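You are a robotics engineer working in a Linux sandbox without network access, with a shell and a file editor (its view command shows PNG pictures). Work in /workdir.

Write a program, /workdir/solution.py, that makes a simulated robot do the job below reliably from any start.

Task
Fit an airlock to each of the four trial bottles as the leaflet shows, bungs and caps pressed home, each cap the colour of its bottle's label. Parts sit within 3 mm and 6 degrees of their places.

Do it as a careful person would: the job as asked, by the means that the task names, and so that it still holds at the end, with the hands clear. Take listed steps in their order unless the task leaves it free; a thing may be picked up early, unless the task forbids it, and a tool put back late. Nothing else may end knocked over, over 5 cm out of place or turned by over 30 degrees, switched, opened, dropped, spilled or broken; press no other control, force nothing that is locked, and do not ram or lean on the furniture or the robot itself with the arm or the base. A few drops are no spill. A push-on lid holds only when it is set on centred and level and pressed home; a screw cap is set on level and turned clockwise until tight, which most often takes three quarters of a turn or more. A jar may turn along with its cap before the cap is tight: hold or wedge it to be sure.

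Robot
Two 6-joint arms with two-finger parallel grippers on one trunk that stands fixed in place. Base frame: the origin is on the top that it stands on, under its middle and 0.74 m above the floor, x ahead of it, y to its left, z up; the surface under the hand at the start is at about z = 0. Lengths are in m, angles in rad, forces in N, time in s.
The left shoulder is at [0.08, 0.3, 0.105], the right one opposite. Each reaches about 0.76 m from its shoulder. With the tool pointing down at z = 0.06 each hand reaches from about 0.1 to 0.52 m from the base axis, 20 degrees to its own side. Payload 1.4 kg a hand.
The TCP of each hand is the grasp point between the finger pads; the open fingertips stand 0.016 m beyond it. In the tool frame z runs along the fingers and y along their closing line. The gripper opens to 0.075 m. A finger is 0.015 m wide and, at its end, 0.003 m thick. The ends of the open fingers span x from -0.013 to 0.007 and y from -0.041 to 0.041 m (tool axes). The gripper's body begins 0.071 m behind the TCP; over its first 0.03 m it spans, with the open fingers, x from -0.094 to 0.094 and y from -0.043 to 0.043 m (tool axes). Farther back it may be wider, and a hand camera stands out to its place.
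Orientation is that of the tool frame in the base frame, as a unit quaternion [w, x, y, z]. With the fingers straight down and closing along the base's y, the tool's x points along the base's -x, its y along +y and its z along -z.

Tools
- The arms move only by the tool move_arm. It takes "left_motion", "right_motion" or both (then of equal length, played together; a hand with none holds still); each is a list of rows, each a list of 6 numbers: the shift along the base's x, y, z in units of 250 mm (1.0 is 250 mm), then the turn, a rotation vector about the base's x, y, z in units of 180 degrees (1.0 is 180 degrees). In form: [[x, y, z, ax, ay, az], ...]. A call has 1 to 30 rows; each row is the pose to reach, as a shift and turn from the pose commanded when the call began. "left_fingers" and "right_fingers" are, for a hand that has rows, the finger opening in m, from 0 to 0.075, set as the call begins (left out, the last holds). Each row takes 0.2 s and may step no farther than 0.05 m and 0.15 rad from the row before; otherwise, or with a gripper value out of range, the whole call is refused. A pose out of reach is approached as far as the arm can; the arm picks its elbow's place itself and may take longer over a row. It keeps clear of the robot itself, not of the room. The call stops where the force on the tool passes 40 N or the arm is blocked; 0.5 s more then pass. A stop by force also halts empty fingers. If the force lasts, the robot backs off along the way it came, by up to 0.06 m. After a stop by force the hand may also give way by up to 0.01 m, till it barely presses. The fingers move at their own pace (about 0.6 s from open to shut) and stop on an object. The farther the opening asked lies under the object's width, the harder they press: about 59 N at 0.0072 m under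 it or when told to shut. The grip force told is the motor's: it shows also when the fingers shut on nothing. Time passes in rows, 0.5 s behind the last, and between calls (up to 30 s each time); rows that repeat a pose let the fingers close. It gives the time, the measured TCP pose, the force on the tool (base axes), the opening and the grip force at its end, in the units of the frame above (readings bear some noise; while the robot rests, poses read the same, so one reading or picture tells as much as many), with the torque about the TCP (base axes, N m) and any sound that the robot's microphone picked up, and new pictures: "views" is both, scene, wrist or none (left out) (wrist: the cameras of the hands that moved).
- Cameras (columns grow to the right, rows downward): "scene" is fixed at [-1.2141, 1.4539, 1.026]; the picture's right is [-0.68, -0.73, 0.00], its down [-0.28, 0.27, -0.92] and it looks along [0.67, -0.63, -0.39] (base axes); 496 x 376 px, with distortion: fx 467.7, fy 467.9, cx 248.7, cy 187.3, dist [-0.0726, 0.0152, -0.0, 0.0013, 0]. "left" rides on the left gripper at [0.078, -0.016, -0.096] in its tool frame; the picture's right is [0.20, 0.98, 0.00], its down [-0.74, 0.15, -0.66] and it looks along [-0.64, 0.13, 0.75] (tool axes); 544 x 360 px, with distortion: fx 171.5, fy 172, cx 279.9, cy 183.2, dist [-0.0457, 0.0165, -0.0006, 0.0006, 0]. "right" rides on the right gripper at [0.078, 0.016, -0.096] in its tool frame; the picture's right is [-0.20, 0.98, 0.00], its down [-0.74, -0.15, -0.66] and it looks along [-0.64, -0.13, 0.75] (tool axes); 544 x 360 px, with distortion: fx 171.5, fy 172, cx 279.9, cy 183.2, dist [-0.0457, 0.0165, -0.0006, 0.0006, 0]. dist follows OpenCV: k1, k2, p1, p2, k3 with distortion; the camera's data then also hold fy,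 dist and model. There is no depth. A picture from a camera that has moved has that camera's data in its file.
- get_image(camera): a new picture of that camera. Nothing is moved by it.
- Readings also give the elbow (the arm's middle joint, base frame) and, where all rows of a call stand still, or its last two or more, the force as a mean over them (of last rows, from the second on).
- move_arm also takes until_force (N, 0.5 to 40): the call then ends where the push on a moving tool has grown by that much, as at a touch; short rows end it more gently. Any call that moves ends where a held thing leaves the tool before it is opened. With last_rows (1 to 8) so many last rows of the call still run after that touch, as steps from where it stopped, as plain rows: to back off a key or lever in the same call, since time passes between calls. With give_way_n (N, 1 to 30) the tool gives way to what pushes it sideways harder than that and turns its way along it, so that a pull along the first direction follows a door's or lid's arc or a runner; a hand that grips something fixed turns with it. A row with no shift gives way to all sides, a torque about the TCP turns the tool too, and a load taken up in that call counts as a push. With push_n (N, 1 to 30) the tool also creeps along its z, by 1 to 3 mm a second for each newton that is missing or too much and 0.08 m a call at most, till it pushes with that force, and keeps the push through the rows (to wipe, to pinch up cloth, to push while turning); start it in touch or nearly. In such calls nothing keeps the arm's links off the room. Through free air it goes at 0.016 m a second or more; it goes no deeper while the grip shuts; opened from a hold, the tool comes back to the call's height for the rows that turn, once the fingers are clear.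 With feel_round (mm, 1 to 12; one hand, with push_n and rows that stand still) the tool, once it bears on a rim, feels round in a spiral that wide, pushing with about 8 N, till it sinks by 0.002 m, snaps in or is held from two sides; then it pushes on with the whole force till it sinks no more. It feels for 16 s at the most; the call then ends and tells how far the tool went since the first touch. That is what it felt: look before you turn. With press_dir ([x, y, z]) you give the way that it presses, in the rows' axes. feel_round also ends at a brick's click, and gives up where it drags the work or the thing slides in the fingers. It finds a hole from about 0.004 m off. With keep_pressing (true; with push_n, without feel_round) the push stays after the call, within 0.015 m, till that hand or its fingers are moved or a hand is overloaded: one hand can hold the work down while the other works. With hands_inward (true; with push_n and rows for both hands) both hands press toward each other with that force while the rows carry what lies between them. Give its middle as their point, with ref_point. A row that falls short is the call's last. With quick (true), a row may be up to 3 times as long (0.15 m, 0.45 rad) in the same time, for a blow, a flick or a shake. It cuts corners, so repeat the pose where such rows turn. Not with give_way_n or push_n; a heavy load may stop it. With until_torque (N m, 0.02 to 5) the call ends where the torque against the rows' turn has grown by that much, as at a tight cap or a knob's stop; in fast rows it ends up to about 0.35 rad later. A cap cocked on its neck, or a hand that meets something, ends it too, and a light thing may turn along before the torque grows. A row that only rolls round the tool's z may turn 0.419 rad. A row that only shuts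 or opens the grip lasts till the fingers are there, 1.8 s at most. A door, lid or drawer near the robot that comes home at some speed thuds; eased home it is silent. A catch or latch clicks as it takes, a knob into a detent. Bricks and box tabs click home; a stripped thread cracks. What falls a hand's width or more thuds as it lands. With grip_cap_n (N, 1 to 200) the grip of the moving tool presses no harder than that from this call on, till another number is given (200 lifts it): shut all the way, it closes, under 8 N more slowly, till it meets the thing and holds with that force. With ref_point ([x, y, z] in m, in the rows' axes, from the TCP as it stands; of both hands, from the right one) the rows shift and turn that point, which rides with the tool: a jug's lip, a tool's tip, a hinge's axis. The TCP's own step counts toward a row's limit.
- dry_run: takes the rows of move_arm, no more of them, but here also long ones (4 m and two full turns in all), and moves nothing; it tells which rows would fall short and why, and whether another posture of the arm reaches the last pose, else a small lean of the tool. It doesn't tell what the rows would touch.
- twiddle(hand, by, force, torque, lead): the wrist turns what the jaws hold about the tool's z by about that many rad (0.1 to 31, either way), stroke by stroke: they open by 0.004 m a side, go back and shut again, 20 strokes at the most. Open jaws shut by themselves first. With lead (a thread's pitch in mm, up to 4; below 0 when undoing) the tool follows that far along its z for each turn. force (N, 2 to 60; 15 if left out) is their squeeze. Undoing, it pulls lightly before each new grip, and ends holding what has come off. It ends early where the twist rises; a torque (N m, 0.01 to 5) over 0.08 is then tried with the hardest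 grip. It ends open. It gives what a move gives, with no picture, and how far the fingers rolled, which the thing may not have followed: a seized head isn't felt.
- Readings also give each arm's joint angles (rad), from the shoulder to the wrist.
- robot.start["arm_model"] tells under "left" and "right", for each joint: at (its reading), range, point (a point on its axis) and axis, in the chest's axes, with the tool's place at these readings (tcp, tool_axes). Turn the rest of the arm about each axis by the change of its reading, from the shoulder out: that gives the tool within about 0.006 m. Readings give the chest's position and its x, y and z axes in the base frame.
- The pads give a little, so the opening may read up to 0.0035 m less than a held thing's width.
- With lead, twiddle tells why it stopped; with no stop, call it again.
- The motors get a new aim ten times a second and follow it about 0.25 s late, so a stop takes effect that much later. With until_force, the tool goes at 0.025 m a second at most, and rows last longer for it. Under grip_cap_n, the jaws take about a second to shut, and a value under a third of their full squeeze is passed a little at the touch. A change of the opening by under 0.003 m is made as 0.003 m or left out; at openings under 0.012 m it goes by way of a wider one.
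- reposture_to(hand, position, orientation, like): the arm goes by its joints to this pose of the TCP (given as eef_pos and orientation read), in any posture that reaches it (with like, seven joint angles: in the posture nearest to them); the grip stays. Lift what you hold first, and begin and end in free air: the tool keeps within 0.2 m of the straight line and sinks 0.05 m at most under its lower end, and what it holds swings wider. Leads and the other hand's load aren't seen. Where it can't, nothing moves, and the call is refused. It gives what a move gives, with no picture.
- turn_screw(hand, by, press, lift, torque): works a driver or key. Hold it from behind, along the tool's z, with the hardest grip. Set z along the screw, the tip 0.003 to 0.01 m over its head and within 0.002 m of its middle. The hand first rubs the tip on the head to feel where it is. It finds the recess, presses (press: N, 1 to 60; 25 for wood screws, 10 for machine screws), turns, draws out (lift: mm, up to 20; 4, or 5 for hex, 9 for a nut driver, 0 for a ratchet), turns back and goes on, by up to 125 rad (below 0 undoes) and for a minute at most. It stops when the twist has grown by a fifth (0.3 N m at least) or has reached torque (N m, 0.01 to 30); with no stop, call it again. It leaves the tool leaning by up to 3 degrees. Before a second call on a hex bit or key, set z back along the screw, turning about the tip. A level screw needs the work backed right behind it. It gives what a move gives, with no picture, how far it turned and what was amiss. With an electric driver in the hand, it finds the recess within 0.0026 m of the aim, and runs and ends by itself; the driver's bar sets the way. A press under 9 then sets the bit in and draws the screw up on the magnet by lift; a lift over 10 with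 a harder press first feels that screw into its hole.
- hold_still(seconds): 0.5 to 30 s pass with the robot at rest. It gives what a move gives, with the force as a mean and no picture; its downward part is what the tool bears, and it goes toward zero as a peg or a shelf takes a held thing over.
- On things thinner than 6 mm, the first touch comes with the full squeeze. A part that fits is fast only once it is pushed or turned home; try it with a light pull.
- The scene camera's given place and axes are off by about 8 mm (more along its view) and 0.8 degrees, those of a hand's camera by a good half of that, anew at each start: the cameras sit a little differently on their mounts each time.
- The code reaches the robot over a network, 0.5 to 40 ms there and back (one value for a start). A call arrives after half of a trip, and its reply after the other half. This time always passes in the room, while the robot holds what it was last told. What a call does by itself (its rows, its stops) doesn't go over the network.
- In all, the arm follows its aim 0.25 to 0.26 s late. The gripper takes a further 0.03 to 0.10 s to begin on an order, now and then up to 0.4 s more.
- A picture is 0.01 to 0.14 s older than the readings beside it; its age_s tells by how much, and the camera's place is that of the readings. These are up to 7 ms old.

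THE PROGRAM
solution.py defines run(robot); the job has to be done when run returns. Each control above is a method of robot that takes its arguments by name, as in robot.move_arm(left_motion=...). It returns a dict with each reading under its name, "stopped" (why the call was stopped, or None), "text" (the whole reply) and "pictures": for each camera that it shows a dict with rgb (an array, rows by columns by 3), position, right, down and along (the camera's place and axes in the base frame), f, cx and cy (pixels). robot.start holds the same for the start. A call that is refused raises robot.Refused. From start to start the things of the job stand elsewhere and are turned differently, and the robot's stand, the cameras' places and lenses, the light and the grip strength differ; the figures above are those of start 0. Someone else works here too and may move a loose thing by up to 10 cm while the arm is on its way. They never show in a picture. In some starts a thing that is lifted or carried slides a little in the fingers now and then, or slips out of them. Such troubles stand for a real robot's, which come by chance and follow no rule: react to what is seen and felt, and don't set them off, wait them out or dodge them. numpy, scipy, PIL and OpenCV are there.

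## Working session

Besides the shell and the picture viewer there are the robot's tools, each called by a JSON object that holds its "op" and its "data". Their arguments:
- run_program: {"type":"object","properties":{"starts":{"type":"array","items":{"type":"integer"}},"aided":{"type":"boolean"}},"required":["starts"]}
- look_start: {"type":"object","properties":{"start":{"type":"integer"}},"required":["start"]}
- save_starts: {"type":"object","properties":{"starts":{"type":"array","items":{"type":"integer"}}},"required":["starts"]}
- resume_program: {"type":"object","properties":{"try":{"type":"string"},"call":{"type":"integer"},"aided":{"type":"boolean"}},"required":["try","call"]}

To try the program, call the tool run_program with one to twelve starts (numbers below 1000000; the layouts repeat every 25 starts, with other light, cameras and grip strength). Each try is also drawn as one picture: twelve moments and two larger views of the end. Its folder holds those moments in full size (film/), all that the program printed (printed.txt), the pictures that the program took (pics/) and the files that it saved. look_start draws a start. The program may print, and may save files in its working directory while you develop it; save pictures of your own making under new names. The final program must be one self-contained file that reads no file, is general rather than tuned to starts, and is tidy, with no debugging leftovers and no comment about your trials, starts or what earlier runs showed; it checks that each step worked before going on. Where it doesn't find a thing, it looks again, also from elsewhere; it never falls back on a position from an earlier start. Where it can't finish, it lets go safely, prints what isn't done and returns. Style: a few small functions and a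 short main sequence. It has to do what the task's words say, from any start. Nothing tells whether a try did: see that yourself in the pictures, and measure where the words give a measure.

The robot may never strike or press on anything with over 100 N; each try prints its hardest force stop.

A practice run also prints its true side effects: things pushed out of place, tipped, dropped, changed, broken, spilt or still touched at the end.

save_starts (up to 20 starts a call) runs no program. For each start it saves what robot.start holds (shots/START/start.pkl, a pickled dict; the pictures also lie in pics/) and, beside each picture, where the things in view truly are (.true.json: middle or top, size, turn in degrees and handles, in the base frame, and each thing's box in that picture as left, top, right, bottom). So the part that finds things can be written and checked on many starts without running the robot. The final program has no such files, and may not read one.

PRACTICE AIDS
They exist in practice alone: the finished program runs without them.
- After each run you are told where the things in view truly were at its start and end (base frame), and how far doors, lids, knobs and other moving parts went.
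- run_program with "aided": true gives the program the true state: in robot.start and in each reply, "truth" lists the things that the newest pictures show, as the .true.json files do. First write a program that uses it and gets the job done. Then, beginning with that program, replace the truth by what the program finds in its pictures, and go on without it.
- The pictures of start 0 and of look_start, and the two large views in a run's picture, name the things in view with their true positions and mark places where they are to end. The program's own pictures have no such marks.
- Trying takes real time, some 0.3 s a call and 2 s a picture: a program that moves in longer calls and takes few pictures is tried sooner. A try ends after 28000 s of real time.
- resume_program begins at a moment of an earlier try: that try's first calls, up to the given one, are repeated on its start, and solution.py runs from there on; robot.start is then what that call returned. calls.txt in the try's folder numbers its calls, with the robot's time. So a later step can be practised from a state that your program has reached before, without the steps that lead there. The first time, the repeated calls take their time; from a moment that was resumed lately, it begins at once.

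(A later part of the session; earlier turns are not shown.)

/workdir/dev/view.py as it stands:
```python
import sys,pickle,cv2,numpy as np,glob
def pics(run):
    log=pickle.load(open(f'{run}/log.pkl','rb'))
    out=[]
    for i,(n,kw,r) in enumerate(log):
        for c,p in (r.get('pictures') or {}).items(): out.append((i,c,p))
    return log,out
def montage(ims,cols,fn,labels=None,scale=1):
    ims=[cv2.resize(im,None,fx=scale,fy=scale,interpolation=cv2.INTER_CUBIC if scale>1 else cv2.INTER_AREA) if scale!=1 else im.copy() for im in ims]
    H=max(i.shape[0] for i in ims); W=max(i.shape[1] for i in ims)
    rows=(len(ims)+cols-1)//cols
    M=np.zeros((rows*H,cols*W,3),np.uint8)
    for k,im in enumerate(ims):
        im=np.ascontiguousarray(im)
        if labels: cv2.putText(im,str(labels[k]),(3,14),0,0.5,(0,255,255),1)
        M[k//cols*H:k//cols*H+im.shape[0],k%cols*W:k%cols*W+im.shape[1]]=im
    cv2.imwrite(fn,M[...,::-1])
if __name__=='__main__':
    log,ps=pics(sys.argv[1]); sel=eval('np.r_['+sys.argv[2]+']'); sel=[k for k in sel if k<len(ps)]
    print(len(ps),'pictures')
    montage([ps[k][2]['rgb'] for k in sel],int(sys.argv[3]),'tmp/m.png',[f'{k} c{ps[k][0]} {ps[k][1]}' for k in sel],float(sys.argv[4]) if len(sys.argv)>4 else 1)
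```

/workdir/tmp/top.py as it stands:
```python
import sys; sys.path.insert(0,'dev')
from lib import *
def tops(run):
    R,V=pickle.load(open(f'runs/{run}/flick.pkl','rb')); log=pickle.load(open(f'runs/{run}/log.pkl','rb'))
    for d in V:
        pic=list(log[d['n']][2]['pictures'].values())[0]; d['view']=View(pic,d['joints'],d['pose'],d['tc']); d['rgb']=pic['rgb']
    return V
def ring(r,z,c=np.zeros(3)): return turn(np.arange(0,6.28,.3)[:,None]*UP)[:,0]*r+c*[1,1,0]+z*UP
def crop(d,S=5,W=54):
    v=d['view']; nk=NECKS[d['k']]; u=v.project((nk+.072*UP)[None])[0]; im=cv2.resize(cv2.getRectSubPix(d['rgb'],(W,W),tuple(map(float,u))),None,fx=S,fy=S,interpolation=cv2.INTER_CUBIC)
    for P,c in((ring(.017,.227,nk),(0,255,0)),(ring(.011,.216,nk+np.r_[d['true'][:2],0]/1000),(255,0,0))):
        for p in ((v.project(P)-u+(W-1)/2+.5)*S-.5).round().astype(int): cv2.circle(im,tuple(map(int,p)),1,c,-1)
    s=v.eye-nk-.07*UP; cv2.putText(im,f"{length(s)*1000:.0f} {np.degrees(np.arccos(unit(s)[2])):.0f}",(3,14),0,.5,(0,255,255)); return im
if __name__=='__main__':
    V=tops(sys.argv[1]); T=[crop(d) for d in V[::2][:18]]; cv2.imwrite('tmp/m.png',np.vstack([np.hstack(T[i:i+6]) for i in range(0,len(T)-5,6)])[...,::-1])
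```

```bash
cd /workdir && cat dev/e_flick2.py; cat tmp/top2.py; cat dev/trace.py; cat dev/tail_log.py
```

```text
import traceback
def run(robot):
    robot=Logged(robot); bench,labels=restore(robot,'032_start107',438); o=board_origin(bench); R=[]; V=[]; rs=np.random.default_rng(SEED)
    def tr(kind,neck):
        for nm,kw,r in robot.log[::-1]:
            for t in r.get('truth') or []:
                c=np.array(t['centre'])-o-neck*[1,1,0]
                if t['name'].endswith(kind) and length(c[:2])<.012: return np.r_[c*1000,t['tilt']]
    def top(k):
        for v in bench.look_at(NECKS[k]+.07*UP,UP,.13,[p for p in bench.fitted if p.kind is BODY and length(p.place[:2]-NECKS[k,:2])<.01][0]):
            V.append(dict(n=len(robot.log)-1,k=k,pose=v.pose,joints=v.joints,tc=v.table_colour,true=tr('cup',NECKS[k]),body=tr('body',NECKS[k]),trial=len(R)))
    try:
        for trial in range(TRIALS):
            k=trial%4; neck=NECKS[k]; top(k); c0=tr('cup',neck); d,lift=DS[trial%5]
            way=unit(np.r_[c0[:2],0]) if length(c0[:2])>.5 else turn(rs.uniform(0,6.3)*UP)[:,0]
            own=[p for p in bench.fitted if length(p.place[:2]-neck[:2])<.01]
            pitch=np.radians([-40,-30,30,40,50,60,70,80])[:,None]; tools=frame(np.zeros(3),hand_rotation(YAWS,pitch)).reshape(-1,4,4)
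            tips=carry(tools,FINGERTIP); low=tips[np.arange(len(tips)),tips[...,2].argmin(1)]
            tools=shifted(tools,neck*[1,1,0]+(BODY_RIM-.004)*UP-low)
            merit=np.array([comfort(a,tools,.017,Scene(bench.things(*own)))*np.abs(tools[:,:3,1]@way)**8 for a in bench.arms])
            s,i=np.unravel_index(merit.argmax(),merit.shape); arm,tool=bench.arms[s],tools[i]; way=tool[:3,1]*np.sign(tool[:3,1]@way)
            try:
                arm.set_fingers(.046); bench.go(arm,arm.model.joints(shifted(tool,.03*UP))); arm.settle(shifted(tool,.008*UP),tolerance=.002); arm.settle(tool,tolerance=.001)
                gots=[]; cs=[]
                for rep in range(4):
                    if rep: arm.settle(shifted(tool,.008*UP),tolerance=.002); arm.settle(tool,tolerance=.001)
                    for _ in range(2): arm.glide(shifted(tool,way*(.006+d)),pace=.004)
                    gots.append(((arm.tool[:3,3]-tool[:3,3])@way*1000-6,tr('body',neck)[3]))
                    arm.move([shifted(arm.aim,lift*UP)]*2); cs.append(tr('cup',neck))
                bench.back_off(arm)
                R.append(dict(k=k,d=d,lift=lift,way=way,got=gots,c0=c0,cs=cs,b2=tr('body',neck),merit=merit.max(),pitch=np.degrees(pitch[i//len(YAWS),0]),side=s))
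            except Trouble as t: print(trial,t); bench.back_off(arm)
    except Exception: print(traceback.format_exc()[-600:])
    finally: pickle.dump((R,V),open('flick.pkl','wb')); robot.save()
SEED=2; TRIALS=30; DS=[(.0025,.015),(.0025,.045),(.0015,.045),(.004,.045),(.0015,.015)]
import sys; sys.path.insert(0,'tmp')
from top import *
SP=turn(np.radians(np.arange(0,360,6))[:,None]*UP)[:,0]
def circle(view,centre,r,counts,reach,w=.0007):
    sh=np.mgrid[-reach:reach+1e-6:.0002,-reach:reach+1e-6:.0002,0:1].reshape(3,-1).T
    b=[pick_pixels(view.image,view.project(centre+sh[:,None]+x*SP[counts])).mean(-1) for x in(r-w,r+w)]
    sc=np.tanh((b[0]-b[1])/30).mean(1); return sh[sc.argmax()],sc.max()
def measure(v,nk,rc=.011,ri=.0145,local=0,rim=0):
    v=copy(v); M=[Part(k,frame(n+k.seat*UP),k.name) for k in(BUNG,BODY) for n in NECKS]; S=Scene(FURNITURE+M)
    if local:
        own=[p for p in M if length(p.place[:2]-nk[:2])<.01]; t=np.diag(np.repeat([.002,.003],3)**-2); p0=v.pose; piv=frame(nk+.07*UP); st=np.zeros(6)
        for reach in(3,2,2):
            w,p=edge_evidence(v,own,S,reach,piv[:3,3]); st+=np.linalg.solve(w+t,-p-t@st); v.pose=nudged(piv,st)@inverse(piv)@p0
    top,rimc=nk+.07*UP,nk+.081*UP; c=np.zeros(3); e=np.zeros(3)
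    for reach in(.004,.001):
        P=top+c+rc*SP; Q=P+(v.eye-P)*.011/(v.eye[2]-top[2]); cnt=(length(Q-rimc-e)<ri-.001)&v.shows(v.project(P))
        d,s=circle(v,top+c,rc,cnt,reach); c=c+d
        if rim:
            P=rimc+e+ri*SP; Q=P-(v.eye-P)*.011/(v.eye[2]-rimc[2]); cnt=length(Q-top-c)<rc-.001
            if cnt.sum()>4:
                d,s2=circle(v,rimc+e,ri,cnt,.002); u=unit((v.eye-top)*[1,1,0]); e=e+u*(d@u)
    return (c-e)[:2]*1000,s,e
if __name__=='__main__':
    V=sum((tops(r) for r in sys.argv[1].split(',')),[])
    for kw in sys.argv[2:]:
        E=[]
        for d in V:
            v=d['view']; nk=NECKS[d['k']]; c,s,e=measure(v,nk,**eval(f'dict({kw})')); u=unit((v.eye-nk)[:2]); x=c-d['true'][:2]; E.append([x@u,x@[-u[1],u[0]],s,length(e)*1000])
        E=np.array(E); ok=E[:,2]>.35; print(kw,ok.sum(),len(E),'toward-eye,lateral mean',E[ok,:2].mean(0),'sd',E[ok,:2].std(0),'max',length(E[ok,:2]).max().round(1),'scores',np.percentile(E[:,2],[0,10,25,50,90]))


# ---- dev tracing (not part of the final program)
import traceback
def wrap(name,after=None,before=None,owner=None):
    f=getattr(owner,name) if owner else globals()[name]
    def g(*a,**k):
        if before: before(*a,**k)
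        r=f(*a,**k)
        if after: after(r,*a,**k)
        return r
    setattr(owner,name,g) if owner else globals().__setitem__(name,g)
LOG=[]; G={}
def note(*a):
    r=G['robot']; LOG.append(f"c{r.n} t{r.last['time']:.0f} "+' '.join(map(str,a)))
def tn(part): return true_near(G['bench'],part) or ''
wrap('__init__',lambda r,b,robot:G.update(bench=b),owner=Bench)
wrap('__init__',lambda r,t,what,*a:note('TROUBLE',what),owner=Trouble)
wrap('plan',lambda m,b,parts,goal:note('plan',m.arm.side,m.part.colour,m.part.place*1000,f'tilt {np.degrees(np.arccos(m.part.axis[2].clip(-1,1))):.0f} pitch {np.degrees(np.arctan2(-m.grasp[2,0],-m.grasp[2,2])):.0f} merit {m.merit:.2f}','goal' if m.goal is goal else f'DETOUR {m.goal[:3,3]*1000}'))
wrap('refine',lambda r,*a,**k:G.update(score=r))
wrap('look_closely',lambda r,b,p,v:note('  close',r,f"{G['score']:.2f}",tn(p)),lambda b,p,v:G.update(old=p.pose))
wrap('turn_closed_end_up',lambda r,p,*a:note('  end',f'{r:.2f}',p.place*1000,p.axis))
wrap('grab',lambda r,a,*_:note('  grab',f'w {a.opening*1000:.1f} g {gripf(a):.0f}'),owner=Arm)
wrap('viewpoint',lambda r,b,a,place,axis,d,sj:note('  view',a.side,f'{r[0]:.2f}',(a.model.camera(r[1])[:3,3]-place)*1000,f'dq {length(r[1]-a.joints):.1f}') if not a.load else 0,owner=Bench)
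wrap('fit_grip',lambda r,*a:G.setdefault('fs',[]).append(r[0]))
def _fih(r,b,a,v):
    note('  hand',len(v),'%.2f/%.2f'%tuple(G['fs'][-2:]),(step_between(G['grip'],a.grip)*SC)[[0,1,2,4]],tn(a.load))
    G.setdefault('hands',[]).append(dict(n=G['robot'].n,kind=a.load.kind.name,colour=a.load.colour,tool=a.tool,old=G['grip'],new=a.grip,side=a.side,opening=a.opening,mount=a.model.mount,fitted=[(p.kind.name,p.pose) for p in b.fitted],cams=[a.side,a.other.side,a.other.side],views=[(x.pose,x.joints,x.table_colour) for x in v],truth=G['robot'].truth,origin=board_origin(b)))
wrap('find_in_hand',_fih,lambda b,a,v:G.update(grip=a.grip))
wrap('glide',lambda r,a,*_,**k:G.setdefault('gl',[]).append(a.load and (a.held()[0].place,force(a)[2])),owner=Arm)
wrap('slide_in',lambda r,a,goal:note('  slide',r,*[f'{(p-goal[:3,3])*1000}/{f:.0f}' for p,f in G['gl'][:None if r else -1]]),lambda *a:G.update(gl=[]))
def _home(r,a,tool,point=None,tolerance=0):
    if tolerance==.0004:
        g=tool@a.grip; note('  home',(a.held()[0].place-g[:3,3])*1000,g[:3,3]*1000,tn(a.load))
        if INSIDE:
            v=[a.other.look(),a.look()][::-1]; b=G['bench']
            G.setdefault('inside',[]).append(dict(n=G['robot'].n,kind='cup',colour='cup',tool=a.tool,old=a.grip,new=a.grip,goal=g,side=a.side,opening=a.opening,mount=a.model.mount,fitted=[(p.kind.name,p.pose) for p in b.fitted],cams=[a.side,a.other.side],views=[(x.pose,x.joints,x.table_colour) for x in v],truth=G['robot'].truth,origin=board_origin(b)))
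wrap('settle',_home,owner=Arm)
wrap('drop_in',lambda r,a,g:note('  drop',r,tn(a.load)))
INSIDE=True
wrap('lock_on',lambda r,v,m,s:note('  LOCK',step_between(G['vp'],v.pose)*SC) if v.pose is not G['vp'] else 0,lambda v,m,s:G.update(vp=v.pose))
wrap('match',lambda r,*a:G.update(match=r[0]))
wrap('confirm',lambda r,b,p:note('  confirm',f"{G['match']:.2f}"))
wrap('grip_anew',lambda r,*a:note('  REGRIP'))
wrap('press',lambda r,a,j,p,f:G.setdefault('pr',[]).append(f"{f:.0f}:{a.held()[0].place[2]*1000:.0f}/{force(a)[2]:.0f}"),owner=Arm)
wrap('press_home',lambda r,a:note('  press',r,a.heard,*G.pop('pr',[])))
wrap('find_missing',lambda r,b,v:note('  missing',len(v),[c for k,c in b.missing()]),owner=Bench)
def _fit(r,b,kind,colour,neck):
    note('FIT',colour,r)
    if CHECKPOINTS: checkpoint(b,G['labels'])
wrap('fit',_fit)
def _sv(r,b):
    G['labels']=r; note('labels',r)
    if CHECKPOINTS: checkpoint(b,r)
wrap('survey',_sv,owner=Bench)
CHECKPOINTS=True; RESUME=None; _print=print; print=lambda *a:0
_run=run
def run(robot):
    G['robot']=robot=Logged(robot); t0=time.process_time()
    try:
        if RESUME:
            bench,labels=restore(robot,*RESUME); G.update(bench=bench,labels=labels); _fit0=fit; done=[len(bench.fitted)]
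            def fit1(*a):
                done[0]-=1; return done[0]>=0 or _fit0(*a)
            bench.survey=lambda:labels
            globals().update(Bench=lambda r:bench,fit=fit1)
        _run(robot)
    except Exception: note(traceback.format_exc()[-900:]); _print(LOG[-1][-300:])
    finally:
        open('trace.txt','w').write('\n'.join(LOG)); pickle.dump(G.get('hands'),open('hands.pkl','wb')); pickle.dump(G.get('inside'),open('inside.pkl','wb')); robot.save()
        _print(f"calls {robot.n} time {robot.last['time']:.0f} cpu {time.process_time()-t0:.0f} fitted {len(G['bench'].fitted)}")


import pickle, time, os, glob
np.set_printoptions(precision=1,suppress=True,linewidth=190)
SC=np.r_[[1000]*3,[57.3]*3]
LIMIT=1600
class Logged:
    def __init__(s,robot):
        s.robot=robot; s.start=robot.start; s.Refused=robot.Refused; s.log=[('start',{},robot.start)]; s.last=robot.start; s.truth=robot.start.get('truth',[]); s.base=0
    def __getattr__(s,name):
        def call(**kw):
            if s.n>LIMIT: raise RuntimeError('call limit')
            r=getattr(s.robot,name)(**kw); s.log.append((name,kw,r))
            if 'time' in r: s.last=r
            if r.get('truth'): s.truth=r['truth']
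            return r
        return call
    @property
    def n(s): return s.base+len(s.log)-1
    def save(s): pickle.dump(s.log,open('log.pkl','wb'))
class _P(pickle.Pickler):
    def persistent_id(s,o):
        if isinstance(o,Logged): return 'robot'
        if isinstance(o,type) and globals().get(o.__name__) is o: return o.__name__
        if isinstance(o,Kind): return o.name.upper()
        if isinstance(o,Thing):
            for k in ('MAT','TABLE','BLOCK','RACK'):
                if o is globals()[k]: return k
        if isinstance(o,np.ndarray) and o.dtype==np.float32 and o.shape==(360,544): return 'map'
def checkpoint(bench,extra=None):
    robot=bench.arms[0].robot; state={k:v for k,v in bench.__dict__.items() if k!='survey'}
    _P(open(f'cp{robot.n}.pkl','wb')).dump((state,extra))
def restore(robot,run,n):
    class U(pickle.Unpickler):
        def persistent_load(s,k): return robot if k=='robot' else None if k=='map' else globals()[k]
    state,extra=U(open(f'/workdir/runs/{run}/cp{n}.pkl','rb')).load(); bench=Bench.__new__(Bench); bench.__dict__=state
    if robot is not None: robot.base=n
    bench.__dict__.setdefault('backdrops',[WALLS]+[f for f in bench.fixtures if len(f.shape.solids)==1 and abs(f.pose[0,2])>.3])
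    for a,o in zip(bench.arms,bench.arms[::-1]): a.other=o; a.__dict__.setdefault('shunned',[np.full(6,9.)])
    return bench,extra
def board_origin(bench):
    a=bench.arms[0]; m=a.foot-a.model.foot[:3,3]
    return np.array([min((.305,.355),key=lambda x:abs(x-m[0])),min((-.1,-.05,0,.05,.1),key=lambda y:abs(y-m[1])),0])
def true_near(bench,part):
    "error (mm) of the part's place against the newest truth, true tilt, own tilt"
    T=[t for t in bench.arms[0].robot.truth if t['name'].endswith(part.kind.name)]
    if not T: return None
    o=board_origin(bench); t=min(T,key=lambda t:length(np.array(t['centre'])-o-part.place))
    return f"err {(part.place+o-t['centre'])*1000} tilt {np.degrees(np.arccos(part.axis[2].clip(-1,1))):.1f}/{t['tilt']} true {(np.array(t['centre'])-o)*1000}"
def force(arm): r=arm.robot.last; return np.array(r[arm.side+'_wrist_force'])
def gripf(arm): return arm.robot.last[arm.side+'_gripper_force']
```

```bash
cd /workdir && dev/build.sh && cp -r src src_v6 && wc -l solution.py && cat src/a_geometry.py src/b_shapes.py src/f_routes.py src/g_survey.py
```

```text
1587 solution.py
import itertools
from contextlib import suppress
from copy import copy

import cv2
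import numpy as np
from scipy.linalg import block_diag
from scipy.spatial.transform import Rotation

# ---------------------------------------------------------------------------- geometry

UP = np.array([0.0, 0.0, 1.0])
RANDOM = np.random.default_rng(0)


def length(v):
    return np.linalg.norm(v, axis=-1)


def unit(v):
    return v / (length(v)[..., None] + 1e-12)


def dot(a, b):
    return np.sum(a * b, axis=-1)


def turn(vector):
    """Rotation matrices of rotation vectors."""
    vector = np.asarray(vector, float)
    return Rotation.from_rotvec(vector.reshape(-1, 3)).as_matrix().reshape(vector.shape + (3,))


def turn_vector(rotation):
    return Rotation.from_matrix(rotation.reshape(-1, 3, 3)).as_rotvec().reshape(rotation.shape[:-1])


def frame(place, rotation=np.eye(3)):
    """Poses as 4 x 4 matrices. Like all helpers here, it also takes stacks."""
    place = np.asarray(place, float)
    pose = np.zeros(np.broadcast_shapes(place.shape[:-1], rotation.shape[:-2]) + (4, 4))
    pose[..., :3, :3], pose[..., :3, 3], pose[..., 3, 3] = rotation, place, 1
    return pose


def frame_along(place, axis):
    """A pose whose z is the given axis."""
    axis = unit(np.asarray(axis, float))
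    x = unit(np.cross(np.where(np.abs(axis[..., 1:2]) < 0.8, [0, 1, 0], [1, 0, 0]), axis))
    return frame(place, np.stack([x, np.cross(axis, x), axis], -1))


def inverse(pose):
    return np.linalg.inv(pose)


def carry(pose, points):
    return points @ pose[..., :3, :3].swapaxes(-1, -2) + pose[..., None, :3, 3]


def nudged(pose, step):
    """The pose shifted by step[:3] and turned about its own origin by step[3:], in outer axes."""
    step = np.asarray(step, float)
    return frame(pose[..., :3, 3] + step[..., :3], turn(step[..., 3:]) @ pose[..., :3, :3])


def shifted(pose, by):
    return frame(pose[..., :3, 3] + by, pose[..., :3, :3])


def step_between(a, b):
    """The step that nudges pose a to pose b."""
    rotation = b[..., :3, :3] @ a[..., :3, :3].swapaxes(-1, -2)
    return np.concatenate([b[..., :3, 3] - a[..., :3, 3], turn_vector(rotation)], -1)


def hand_rotation(yaw, pitch):
    """Fingers down, then leant forward by pitch, then swung about the vertical by yaw."""
    yaw, pitch = np.asarray(yaw, float)[..., None], np.asarray(pitch, float)[..., None]
    return turn(yaw * UP) @ turn((np.pi - pitch) * [0, 1, 0])


# ---------------------------------------------------------------------------- an arm's links

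LINKS = np.array([[0, 0, 0], [0.02, 0, 0.105], [0, 0, 0.264], [-0.06, 0, 0.245], [0, 0, 0.074], [0, 0, 0]])
AXES = np.array([[0, 0, 1], [0, 1, 0], [0, 1, 0], [0, 1, 0], [1, 0, 0], [0, 0, 1]])
TOOL = np.array([0.044, 0, 0.1663])
JOINT_LOW = np.array([-2.2, -1.535, 0.5, -1.535, -1.535, -2.059])
JOINT_HIGH = np.array([2.2, 2.059, 3.054, 1.535, 1.535, 2.059])


def link_frames(joints):
    """The frames of the six links and of the tool, seen from the arm's foot."""
    frames, pose = [], np.eye(4)
    for i in range(6):
        pose = pose @ frame(LINKS[i], turn(joints[..., i, None] * AXES[i]))
        frames.append(pose)
    return np.stack(frames + [pose @ frame(TOOL)], -3)


def tool_at(joints):
    return link_frames(joints)[..., 6, :, :]


def joints_for(tool):
    """The elbow-up joint angles for tool poses seen from the arm's foot; nan beyond its reach."""
    rotation = tool[..., :3, :3]
    wrist = tool[..., :3, 3] - rotation @ TOOL
    heading = np.arctan2(wrist[..., 1], wrist[..., 0])
    local = turn(-heading[..., None] * UP) @ rotation
    pitch = np.arctan2(local[..., 0, 2], local[..., 2, 2]) % (2 * np.pi)
    side = -np.arcsin(np.clip(local[..., 1, 2], -1, 1))
    roll = np.arctan2(local[..., 1, 0], local[..., 1, 1])
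    out = length(wrist[..., :2]) - LINKS[4, 2] * np.sin(pitch) - LINKS[1, 0]
    up = wrist[..., 2] - LINKS[4, 2] * np.cos(pitch) - LINKS[1, 2]
    upper, fore = length(LINKS[2:4])
    cosine = (out ** 2 + up ** 2 - upper ** 2 - fore ** 2) / (2 * upper * fore)
    bend = np.arccos(np.where(np.abs(cosine) < 0.98, cosine, np.nan))
    shoulder = np.arctan2(out, up) - np.arctan2(fore * np.sin(bend), upper + fore * np.cos(bend))
    elbow = bend - np.arctan2(LINKS[3, 0], LINKS[3, 2])
    return np.stack([heading, shoulder, elbow, pitch - shoulder - elbow, side, roll], -1)


def joint_slack(joints):
    """How far the joints are from a limit, or the wrist from passing over the foot; negative out of reach."""
    leans = np.cumsum(joints[..., 1:4], -1)
    outward = LINKS[1, 0] + np.sin(leans) @ LINKS[2:5, 2] + np.cos(leans) @ LINKS[2:5, 0]
    slack = np.minimum(joints - JOINT_LOW, JOINT_HIGH - joints).min(-1)
    return np.nan_to_num(np.minimum(slack, 4 * (outward - 0.05)), nan=-1)
# ---------------------------------------------------------------------------- shapes


class Shape:
    """Solids (centre, half sizes, round or not) and edge samples (point, direction, two face normals)."""

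    def __init__(self, solids, edges):
        self.solids = np.reshape(solids, (-1, 7)).astype(float)
        self.edges = np.reshape(edges, (-1, 4, 3)).astype(float)

    def __add__(self, other):
        return Shape(np.vstack([self.solids, other.solids]), np.vstack([self.edges, other.edges]))


def box(half_x, half_y, bottom, top, x=0.0, y=0.0):
    centre = np.array([x, y, (bottom + top) / 2])
    half, edges = np.array([half_x, half_y, (top - bottom) / 2]), []
    for i in range(3):
        along, a, b = np.roll(np.eye(3), i, 0)
        steps = np.arange(0.002 - half @ along, half @ along, 0.006)
        edges += [[centre + half * (u + v) + t * along, along, u, v] for u in (a, -a) for v in (b, -b) for t in steps]
    return Shape([*centre, *half, 0], edges)


def cone(bottom, top, bottom_radius, top_radius=None, sides=40):
    top_radius = top_radius or bottom_radius

    def spoke(i):
        return np.array([np.cos(2 * np.pi * i / sides), np.sin(2 * np.pi * i / sides), 0])

    def face(i):
        return unit(spoke(i) * (top - bottom) + UP * (bottom_radius - top_radius))

    edges = []
    for i in range(sides):
        low, high = bottom_radius * spoke(i) + bottom * UP, top_radius * spoke(i) + top * UP
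        around = np.cross(UP, spoke(i))
        edges += [[low, around, face(i), -UP], [high, around, face(i), UP]]
        edges += [[low + t * unit(high - low), unit(high - low), face(i - 0.5), face(i + 0.5)]
                  for t in np.arange(0.001, length(high - low), 0.0025 if top_radius > 0.005 else 0.001)]
    radius = (bottom_radius + top_radius) / 2
    return Shape([0, 0, (bottom + top) / 2, radius, radius, (top - bottom) / 2, 1], edges)


class Thing:
    """A shape at a pose, with the name of the colour that it shows."""

    def __init__(self, shape, pose, colour=None):
        self.shape, self.pose, self.colour = shape, pose, colour

    @property
    def place(self):
        return self.pose[:3, 3]

    @property
    def axis(self):
        return self.pose[:3, 2]

    def contour(self, eye):
        """Where its surface turns away from the eye: points, their directions and outward normals."""
        edges = self.shape.edges @ self.pose[:3, :3].T
        sight = edges[:, 0] + self.place - eye
        on = (dot(edges[:, 2], sight) > 0) != (dot(edges[:, 3], sight) > 0)
        edges, outward = edges[on], unit(np.cross(edges[on, 1], sight[on]))
        return eye + sight[on], edges[:, 1], outward * np.sign(dot(outward, edges[:, 2] + edges[:, 3]))[:, None]


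class Scene:
    """The solids of some things, for distances and lines of sight."""

    def __init__(self, things):
        self.inward = inverse(np.concatenate([t.pose @ frame(t.shape.solids[:, :3]) for t in things]))
        solids = np.concatenate([t.shape.solids for t in things])
        self.half, self.round = solids[:, 3:6], solids[:, 6] > 0

    def gaps(self, centres, radii=0.0):
        """Each ball's distance from the nearest solid: negative for an overlap, 0.03 at the most."""
        flat, radii = centres.reshape(-1, 3), np.broadcast_to(radii, centres.shape[:-1]).ravel()
        nearest = radii + 0.03
        for inward, half, is_round in zip(self.inward, self.half, self.round):
            local = np.abs(inward[:3, :3] @ flat.T + inward[:3, 3:])
            near = np.nonzero((local - half[:, None]).max(0) < nearest)[0]
            beyond = local[:, near].T - half
            if is_round:
                beyond = np.c_[np.hypot(*local[:2, near]) - half[0], beyond[:, 2]]
            gap = length(np.maximum(beyond, 0)) + np.minimum(beyond.max(1), 0)
            nearest[near] = np.minimum(nearest[near], gap)
        return (nearest - radii).reshape(centres.shape[:-1])

    def hides(self, eye, points):
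        """Which points lie behind a solid, seen from the eye."""
        start = carry(self.inward, eye[None])
        way, half = carry(self.inward, points) - start + 1e-9, self.half[:, None] - 0.0012
        first, last = (-start - np.sign(way) * half) / way, (-start + np.sign(way) * half) / way
        square = dot(way[..., :2], way[..., :2])
        middle = -dot(start[..., :2], way[..., :2]) / square
        chord = middle ** 2 - (dot(start[..., :2], start[..., :2]) - half[..., 0] ** 2) / square
        chord = np.sign(chord) * np.sqrt(np.abs(chord))
        first[self.round, :, :2] = (middle - chord)[self.round, :, None]
        last[self.round, :, :2] = (middle + chord)[self.round, :, None]
        return (np.maximum(first.max(-1), 0) < np.minimum(last.min(-1), 1)).any(0)


# ---------------------------------------------------------------------------- the workplace
# Places are in the board's frame: from the middle of the mat, on the table, x away from the robot.

MAT_HALF, MAT_TOP = np.array([0.16, 0.38]), 0.009
BLOCK_HALF, BLOCK_TOP = 0.049, 0.036
LEAFLET_HALF = 0.209
NECKS = np.array([[-0.06, y, 0.146] for y in (0.12, 0.04, -0.04, -0.12)])

MAT = Thing(box(*MAT_HALF, 0, MAT_TOP), np.eye(4), "not wood")
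RACK = Thing(box(0.046, 0.175, MAT_TOP, 0.021) + box(0.028, 0.175, 0.114, 0.122), frame([-0.06, 0, 0]), "wood")
BLOCK = Thing(box(BLOCK_HALF, BLOCK_HALF, MAT_TOP, BLOCK_TOP), frame([0.075, 0.26, 0]), "wood")
BOTTLE_NECKS = [Thing(cone(-0.021, 0, 0.018), frame(neck), "not wood") for neck in NECKS]
LANDMARKS = [MAT, RACK, BLOCK, *BOTTLE_NECKS]
TABLE = Thing(box(1, 1, -0.2, 0), np.eye(4))
WALLS = Thing(box(0.2, 1, 0, 1, x=0.57) + box(1, 0.2, 0, 1, y=-0.85), np.eye(4))
FURNITURE = LANDMARKS + [
    TABLE,
    WALLS,
    *(Thing(cone(-0.125, -0.04, 0.034), frame(neck)) for neck in NECKS),                    # bottles
    *(Thing(cone(0.02, 0.127, 0.007), frame([-0.06, y, 0])) for y in (-0.165, 0.165)),      # the rack's posts
]
LEAFLET = Thing(box(0.07, LEAFLET_HALF + 0.002, 0, 0.305, x=0.07), frame([0.178, 0, 0], turn([0, 0.53, 0])))
# ---------------------------------------------------------------------------- routes


def free_lines(arm, starts, ends, scene, margins):
    """Which straight lines in joint space keep their distance; it may be less at their two ends."""
    starts, ends = np.broadcast_arrays(starts, ends)
    span = np.abs(ends - starts) @ [0.45, 0.45, 0.35, 0.25, 0.18, 0.12]
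    share = np.linspace(0, 1, int(span.max() / 0.025) + 3)
    along = span[:, None] * share
    needed = np.minimum(margins[0] + 0.08 * along, margins[1] + 0.08 * (span[:, None] - along)).clip(None, 0.018)
    joints = starts[:, None] + share[:, None] * (ends - starts)[:, None]
    slack = joint_slack(joints)
    within = slack >= np.minimum(slack[:, :1], slack[:, -1:]).clip(None, 0.1) - 0.05
    return (within & (arm.clearance(joints, scene) >= needed)).all(1)


def route(arm, goal, scene):
    """Joint angles to pass on the way to the goal, found among random stops in between; none if it is barred."""
    start = arm.joints
    first, last = arm.clearance(np.array([start, goal]), scene) - 0.002
    if free_lines(arm, start[None], goal, scene, (first, last))[0]:
        return [goal]
    for spread in (0.2, 0.35, 0.6, 0.25, 0.45, 0.8):
        stops = start + RANDOM.uniform(0, 1, (300, 1)) * (goal - start) + RANDOM.normal(0, spread, (300, 6))
        stops = stops.clip(JOINT_LOW + 0.12, JOINT_HIGH - 0.12)
        stops = stops[(arm.clearance(stops, scene) > 0.025) & (joint_slack(stops) > 0.11)]
        stops = stops[np.argsort(length(stops - start) + length(stops - goal))[:60]]
        if not len(stops):
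            continue
        early = free_lines(arm, start, stops, scene, (first, 1))
        late = free_lines(arm, stops, goal, scene, (1, last))
        if (early & late).any():
            return [stops[np.argmax(early & late)], goal]
        for stop in stops[early][:8] if late.any() else []:
            joined = free_lines(arm, stop, stops[late][:12], scene, (1, 1))
            if joined.any():
                return [stop, stops[late][np.argmax(joined)], goal]
    return []


def follow(arm, stops):
    if not stops:
        raise Trouble(f"there is no free way for the {arm.side} arm")
    for joints in stops:
        if np.abs(joints - arm.joints).max() > 0.02:
            arm.swing(joints)
# ---------------------------------------------------------------------------- the first look round

# Poses of the left hand (x, y, z in the base frame, yaw and pitch in degrees); the right hand mirrors them.
SURVEY = [(0.46, 0.36, 0.19, 20, 20), (0.37, 0.40, 0.16, 120, -20), (0.44, 0.17, 0.19, 100, -25),
          (0.39, 0.18, 0.19, -40, 40), (0.35, 0.32, 0.16, -110, -30), (0.32, 0.39, 0.15, -80, -30),
          (0.16, 0.14, 0.20, -80, 35), (0.17, 0.15, 0.18, -10, 20), (0.25, 0.30, 0.17, -30, 15),
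          (0.18, 0.43, 0.15, 20, 10)]
REST = (0.22, 0.42, 0.27, 25, 40)
UNSEEN = [Thing(box(1, 1, -0.2, 0.1) + box(0.2, 1, 0, 1, x=0.78), np.eye(4)),                # parts and back wall
          Thing(box(0.07, 0.25, 0, 0.15) + box(0.07, 0.29, 0, 0.13), frame([0.27, 0, 0]))]    # bottles and rack


def posture(arm, pose):
    x, y, z, yaw, pitch = np.array(pose) * ([1, -1, 1, -1, 1] if arm.side == "right" else 1)
    return joints_for(frame([x, y, z] - arm.foot, hand_rotation(*np.radians([yaw, pitch]))))


def look_round(arm):
    """Pictures from all survey poses, on ways that are safe wherever the board lies."""
    scene, views = Scene(UNSEEN), []
    arm.swing(joints_for(frame(arm.reading[:3, 3] + 0.05 * UP, turn([0, -0.15, 0]) @ arm.reading[:3, :3])),
              fingers=WIDE_OPEN)
    for pose in [*SURVEY, REST]:
        with suppress(Trouble):
            follow(arm, route(arm, posture(arm, pose), scene))
        views.append(arm.look())
    return views
```

{"op": "run_program", "data": {"starts": [200,201]}}

```text
start 200: the program ran to its end; ended at 1137 s after 611 calls; force stops 0; side effects: none; picture: runs/035_start200/film.png
truly, at the start (base frame, m): airlock body middle [0.222, 0.349, 0.026], turned 114.0 degrees; inner cup middle [0.2, -0.14, 0.028], turned -4.0 degrees; airlock body middle [0.388, 0.338, 0.026], turned 116.0 degrees; inner cup middle [0.216, -0.195, 0.028], turned 38.0 degrees; airlock body middle [0.491, 0.381, 0.026], turned -9.0 degrees; inner cup middle [0.372, -0.251, 0.028], turned -95.0 degrees; airlock body middle [0.525, 0.288, 0.046], turned -82.0 degrees; inner cup middle [0.273, -0.201, 0.028], turned 163.0 degrees; bored bung middle [0.17, 0.3, 0.016], turned -94.0 degrees; red airlock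 cap middle [0.484, -0.393, 0.013], turned -30.0 degrees; bored bung middle [0.261, 0.232, 0.025], turned 80.0 degrees; yellow airlock cap middle [0.277, -0.386, 0.015], turned 110.0 degrees; bored bung middle [0.325, 0.375, 0.025], turned 72.0 degrees; green airlock cap middle [0.278, -0.292, 0.017], turned -125.0 degrees; bored bung middle [0.349, 0.279, 0.025], turned 17.0 degrees; blue airlock cap middle [0.369, -0.335, 0.017], turned -32.0 degrees
truly, at the end (base frame, m): airlock body middle [0.295, -0.04, 0.181], turned 48.0 degrees; inner cup middle [0.295, -0.041, 0.197], turned 27.0 degrees; airlock body middle [0.295, 0.12, 0.181], turned 60.0 degrees; inner cup middle [0.296, 0.041, 0.197], turned 78.0 degrees; airlock body middle [0.295, 0.04, 0.181], turned 114.0 degrees; inner cup middle [0.296, -0.119, 0.197], turned -105.0 degrees; airlock body middle [0.295, -0.12, 0.181], turned -159.0 degrees; inner cup middle [0.296, 0.119, 0.197], turned 141.0 degrees; bored bung middle [0.295, 0.12, 0.146], turned -1.0 degrees; red airlock cap middle [0.295, 0.12, 0.224], turned 127.0 degrees; bored bung middle [0.295, -0.04, 0.146], turned 16.0 degrees; yellow airlock cap middle [0.295, 0.04, 0.224], turned -88.0 degrees; bored bung middle [0.295, -0.12, 0.146], turned 10.0 degrees; green airlock cap middle [0.295, -0.04, 0.224], turned -38.0 degrees; bored bung middle [0.295, 0.04, 0.146], turned 32.0 degrees; blue airlock cap middle [0.295, -0.12, 0.224], turned -13.0 degrees
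the bung is not where it was seen

start 201: the program ran to its end; ended at 1127 s after 598 calls; force stops 0; side effects: none; picture: runs/035_start201/film.png
truly, at the start (base frame, m): airlock body middle [0.395, 0.275, 0.056], turned -90.0 degrees; inner cup middle [0.306, -0.349, 0.01], turned -177.0 degrees; airlock body middle [0.328, 0.407, 0.026], turned 2.0 degrees; inner cup middle [0.514, -0.315, 0.028], turned 51.0 degrees; airlock body middle [0.498, 0.44, 0.046], turned -153.0 degrees; inner cup middle [0.541, -0.235, 0.01], turned -93.0 degrees; airlock body middle [0.348, 0.328, 0.026], turned -6.0 degrees; inner cup middle [0.466, -0.301, 0.028], turned 178.0 degrees; bored bung middle [0.494, 0.38, 0.025], turned 150.0 degrees; red airlock cap middle [0.316, -0.231, 0.017], turned -146.0 degrees; bored bung middle [0.298, 0.356, 0.025], turned 89.0 degrees; yellow airlock cap middle [0.197, -0.086, 0.017], turned -115.0 degrees; bored bung middle [0.219, 0.408, 0.025], turned -36.0 degrees; green airlock cap middle [0.247, -0.242, 0.017], turned -116.0 degrees; bored bung middle [0.421, 0.409, 0.025], turned 25.0 degrees; blue airlock cap middle [0.391, -0.188, 0.017], turned -166.0 degrees
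truly, at the end (base frame, m): airlock body middle [0.295, 0.01, 0.181], turned -97.0 degrees; inner cup middle [0.293, 0.088, 0.197], turned -3.0 degrees; airlock body middle [0.295, 0.09, 0.181], turned 146.0 degrees; inner cup middle [0.294, 0.01, 0.197], turned -150.0 degrees; airlock body middle [0.295, -0.07, 0.181], turned 177.0 degrees; inner cup middle [0.296, 0.169, 0.197], turned -35.0 degrees; airlock body middle [0.295, 0.17, 0.181], turned 32.0 degrees; inner cup middle [0.293, -0.07, 0.197], turned -75.0 degrees; bored bung middle [0.295, 0.09, 0.146], turned -14.0 degrees; red airlock cap middle [0.295, 0.17, 0.224], turned -173.0 degrees; bored bung middle [0.295, 0.17, 0.146], turned 85.0 degrees; yellow airlock cap middle [0.295, 0.09, 0.224], turned 179.0 degrees; bored bung middle [0.295, -0.07, 0.146], turned -110.0 degrees; green airlock cap middle [0.295, 0.01, 0.224], turned -22.0 degrees; bored bung middle [0.295, 0.01, 0.146], turned -112.0 degrees; blue airlock cap middle [0.295, -0.07, 0.224], turned -145.0 degrees
```

```bash
cd /workdir && cat tmp/tx.py && python3 tmp/tx.py 032_start109 175,176,177 | cut -c1-330; python3 tmp/tx.py 032_start106 164,165,166 | cut -c1-330; cat dev/lib.py; cat tmp/plan.py
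```

```text
import sys; sys.path.insert(0,'dev')
from lib import *
run=sys.argv[1]; log=pickle.load(open(f'runs/{run}/log.pkl','rb'))
for n in map(int,sys.argv[2].split(',')):
    nm,kw,r=log[n]; s='left' if 'left_motion' in kw else 'right'; M=np.array(kw[s+'_motion'])
    print(n,len(M),'rows last',M[-1]*np.repeat([250,180],3),'q',np.array(r[s+'_joint angles']),'stopped',r['stopped'],[(k,v) for k,v in r.items() if 'reach' in k])
175 6 rows last [-13.1   14.67 -30.48   6.58   5.29  -0.87] q [ 0.96 -0.98  0.    2.76  0.07  2.33  0.29] stopped None []
176 6 rows last [-15.24  17.73 -27.31   6.52   5.39  -0.77] q [ 0.96 -0.98  0.    2.76  0.07  2.33  0.29] stopped None [('left hand out of reach, approached as far as the arm can', "row 1 (row 1: the arm would meet the robot's body; short by 0.004 m and 0.017 rad)")]
177 4 rows last [ 2.93  1.36  3.66 -0.9  -1.18  1.34] q [ 0.96 -0.98  0.    2.76  0.07  2.33  0.29] stopped None []
164 10 rows last [-31.24  25.75 -73.56  12.39  13.43  -1.37] q [ 0.79 -0.87  0.    2.77  0.01  2.15  0.13] stopped None []
165 6 rows last [-20.64  17.95 -31.03   6.09   6.82  -0.56] q [ 0.78 -0.87  0.    2.77  0.01  2.15  0.13] stopped None [('left hand out of reach, approached as far as the arm can', "row 4 (row 4: the arm would meet the robot's body; short by 0.005 m and 0.017 rad)")]
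166 3 rows last [-2.54 -4.65  2.86 -1.25  0.12 -0.99] q [ 0.79 -0.87  0.    2.77  0.02  2.16  0.13] stopped None [('left hand out of reach, approached as far as the arm can', "row 2 (row 2: the arm would meet the robot's body; short by 0.005 m and 0.017 rad)")]
import sys,pickle,glob,time,os
sys.path.insert(0,'/workdir/dev')
from view import pics,montage
for _f in sorted(glob.glob('/workdir/src/[a-y]_*.py')): exec(compile(open(_f).read(),_f,'exec'))
np.set_printoptions(precision=2,suppress=True,linewidth=190)
SC=np.r_[[1000]*3,[57.3]*3]
def read_pose(r,h): return frame(np.array(r[h+'_eef_pos'])-[.06,.3 if h=='left' else -.3,0],Rotation.from_quat(np.roll(r[h+'_orientation'],-1)).as_matrix())
def cam_of(p,h): return frame(p['position']-[.06,.3 if h=='left' else -.3,0],Rotation.from_matrix(np.array([p['right'],p['down'],p['along']]).T).as_matrix())
def draw(view,things,scene,sc=2,col=(0,255,0)):
    im=cv2.resize(view.image.clip(0,255).astype(np.uint8),None,fx=sc,fy=sc,interpolation=cv2.INTER_CUBIC)
    for t in things:
        for u in outline(view,t,scene)[1]:
            x,y=((u+.5)*sc-.5).round().astype(int); im[y,x]=col
            im[y:y+1+(sc>2),x:x+2]=col
    return im
class Replay:
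    "Arms and calibrated survey views from a logged run"
    def __init__(s,run,n=11):
        s.name=run; s.log=pickle.load(open(run+'/log.pkl','rb')); s.start=s.log[0][2]; s.Refused=KeyError
        s.arms={h:Arm(s,h) for h in('left','right')}; s.views={h:[] for h in s.arms}; s.truth={}
        for i,(name,kw,r) in enumerate(s.log):
            if 'time' in r and 'left_eef_pos' in r:
                for a in s.arms.values(): a.take(r)
            if all(len(v)>=n for v in s.views.values()): break
            for t in r.get('truth',[]): s.truth[tuple(t['centre'])]=t
            if name=='get_image' and kw['camera']!='scene':
                s.r=r; s.views[kw['camera']].append(s.arms[kw['camera']].look())
        s.at=i
    def get_image(s,camera): return s.r
    def calibrate(s):
        for h,a in s.arms.items():
            a.model.find_board(s.views[h]); a.model.fit(s.views[h],LANDMARKS[:3],Scene(FURNITURE),[28,22,16,12],False); a.model.fit(s.views[h],LANDMARKS,Scene(FURNITURE),[9,6,4,3,2,2])
        return s
def true_parts(R):
    "truth in the board frame: kind, colour, centre, tilt, yaw"
    lay=int(R.name.split('start')[-1])%25; T=dict(R.truth)
    for f in glob.glob(f'/workdir/shots/{lay}/pics/*.true.json'):
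        import json; j=json.load(open(f)); j=j if isinstance(j,list) else j.get('things',j)
        for t in j: T.setdefault(tuple(t['centre']),t)
    a=R.arms['left']; m=a.foot-a.model.foot[:3,3]; mat=np.array([min((.305,.355),key=lambda x:abs(x-m[0])),min((-.1,-.05,0,.05,.1),key=lambda y:abs(y-m[1])),0])
    for t in T.values():
        if t['name']=='black work board': mat=np.array([*t['centre'][:2],0])
    out=[]
    for t in T.values():
        k=t['name'].split()[-1]; c=np.array(t['centre'])-mat
        if k in('bung','body','cup','cap') and not any(o[0]==k and length(o[2]-c)<.005 for o in out): out.append((k,t['name'].split()[0] if k=='cap' else k,c,t['tilt'],t['yaw']))
    return out
def prepared(run):
    R=Replay(run).calibrate(); S=Scene(FURNITURE)
    for h in R.views:
        c=table_colour(R.views[h],S)
        for v in R.views[h]: v.table_colour=c
    R.all=R.views['left']+R.views['right']; return R
def jacobian(q):
    T=tool_at(q); return np.array([step_between(T,tool_at(q+1e-5*e))/1e-5 for e in np.eye(6)]).T
def chain(*parts):
    out=[]
    for run,n in parts:
        log=pickle.load(open(f'runs/{run}/log.pkl','rb')); out+=log[(1 if out else 0):(n+1 if n else None)]
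    return out
def cached(run):
    "views (calibrated), truth list, models of a survey run"
    fn='cache/'+os.path.basename(run)+'.pkl'
    if not os.path.exists(fn):
        R=prepared(run); V=[{**v.__dict__,'image':v.image.astype(np.float16),'maps':{}} for v in R.all]
        pickle.dump((V,true_parts(R),{h:a.model.__dict__ for h,a in R.arms.items()},{k:R.start[k] for k in R.start if k!='truth'}),open(fn,'wb'))
    V,P,M,start=pickle.load(open(fn,'rb')); views=[]
    for d in V: v=View.__new__(View); v.__dict__=d; v.image=v.image.astype(np.float32); views.append(v)
    return views,P,M,start
def surveys(pat='*'):
    return sorted(r for p in pat.split(',') for r in glob.glob('runs/00[78]_start'+p)+glob.glob('surveys/*_start'+p))
def offline_bench(run):
    "a Bench with a survey's calibration and detected parts, arms at REST"
    views,P,M,start=cached(run)
    class R: pass
    R.start=start; b=Bench(R)
    for a in b.arms:
        a.model.__dict__=M[a.side]; a.joints=posture(a,REST); foot=a.model.foot[:3,3]*[1,1,0]
        b.fixtures+=[Thing(cone(0,.15,.055)+box(.045,.105,0,.025),frame(foot)),Thing(cone(0,.9,.04),frame(foot-a.foot))]
    b.fixtures.append(find_leaflet(views,Scene(FURNITURE))); b.views=views
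    for k,c,p in pickle.load(open('cache/det'+run[-3:]+'.pkl','rb')):
        if k in('cup','cap') and p[2,2]<-.5: p=frame_along(p[:3,3],-p[:3,2])
        b.loose.append(Part(globals()[k.upper()],p,c))
    return b
KINDS={'bung':BUNG,'body':BODY,'cup':CUP,'cap':CAP}
def hand_cases(run):
    "in-hand looks of a traced run: dict with views (watcher first), true centre/tilt/yaw"
    log=pickle.load(open(f'{run}/log.pkl','rb')); H=pickle.load(open(f'{run}/hands.pkl','rb')); base=int(os.environ.get('BASE',0))
    for h in H:
        ims=[(i,kw['camera'],r) for i,(n,kw,r) in enumerate(log[:h['n']-base+1]) if n=='get_image'][-len(h['views']):]; V=[]
        if 'cams' in h: ims=ims[-1:]+ims[:-1]
        for (i,cam,r),(pose,joints,tc) in zip(ims,h['views']):
            v=View(r['pictures'][cam],joints,pose); v.table_colour=tc; v.cam=cam; v.rgb=r['pictures'][cam]['rgb']; V.append(v)
        h['views']=V; p=(h['tool']@h['new'])[:3,3]; T=[t for t in h['truth'] if t['name'].endswith(h['kind'])]
        h['true']=min(T,key=lambda t:length(np.array(t['centre'])-h['origin']-p)) if T else None
    return H
def crop_at(view,things,place,half=70,sc=3,raw=False):
    im=draw(view,[] if raw else things,Scene(things),sc); x,y=(view.project(place[None])[0]*sc).astype(int); im=np.pad(im,[(600,600),(600,600),(0,0)]); x=np.clip(x,0,544*sc); y=np.clip(y,0,360*sc)
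    return im[y+600-half*sc:y+600+half*sc,x+600-half*sc:x+600+half*sc]
def patch(fn,*pairs):
    import inspect,glob,re
    src=''.join(open(f).read() for f in sorted(glob.glob('/workdir/src/*.py')))
    m=re.search(r'^def '+fn+r'\(.*?(?=^\S)',src+'\n#',re.S|re.M); s=m[0]
    for a,b in zip(pairs[::2],pairs[1::2]): assert a in s,a; s=s.replace(a,b)
    exec(s,globals())
import os; os.environ['OMP_NUM_THREADS']=os.environ['OPENBLAS_NUM_THREADS']='1'
import sys; sys.path.insert(0,'dev')
from lib import *
from multiprocessing import Pool
def easy(b,m):
    T=m.goal@frame(np.zeros(3),turn(YAWS[:,None]*UP))@m.grasp; return T[comfort(m.arm,T,m.radius,Scene(b.things(m.part)),m.part.kind.push).argmax()]
def one(run):
    b=offline_bench(run); s=''; t=time.time()
    for kind in (BUNG,BODY,CUP,CAP):
        s+=' |'
        for i in (3,2,1,0):
            goal=frame(NECKS[i]+kind.seat*UP); col=CAP_COLOURS[i] if kind is CAP else kind.name
            for k in range(4):
                parts=[p for p in b.loose if p.colour==col]
                if not parts: break
                try: m=plan(b,parts,goal)
                except Trouble: s+=f' NONE{(parts[0].place*1000).round()}'; b.loose.remove(parts[0]); break
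                pit=np.degrees(np.arctan2(-m.grasp[2,0],-m.grasp[2,2]))
                q=m.arm.model.joints(easy(b,m)); s+=' '+'!'*int(abs(q[4])>1.05)+'#'*int(q[2]<.75); s+=f'{m.arm.side[0]}{pit:.0f}{'' if m.part.kind is kind else m.part.kind.name}{'s'*int(m.radius<.005)}:{m.merit*100:.0f}'
                if m.merit==0: s+=f'{(m.part.place*1000).round()}'; m.part.pose=goal
                else: m.part.pose=m.goal
                if m.goal is goal or m.merit==0:
                    b.loose.remove(m.part)
                    if kind is not CUP: b.fitted.append(m.part)
                    break
                s+='>'
    return f'{run[-3:]} {time.time()-t:.0f}s'+s
if __name__=='__main__':
    for s in Pool(2).imap(one,surveys(sys.argv[1])): print(s,flush=True)
```

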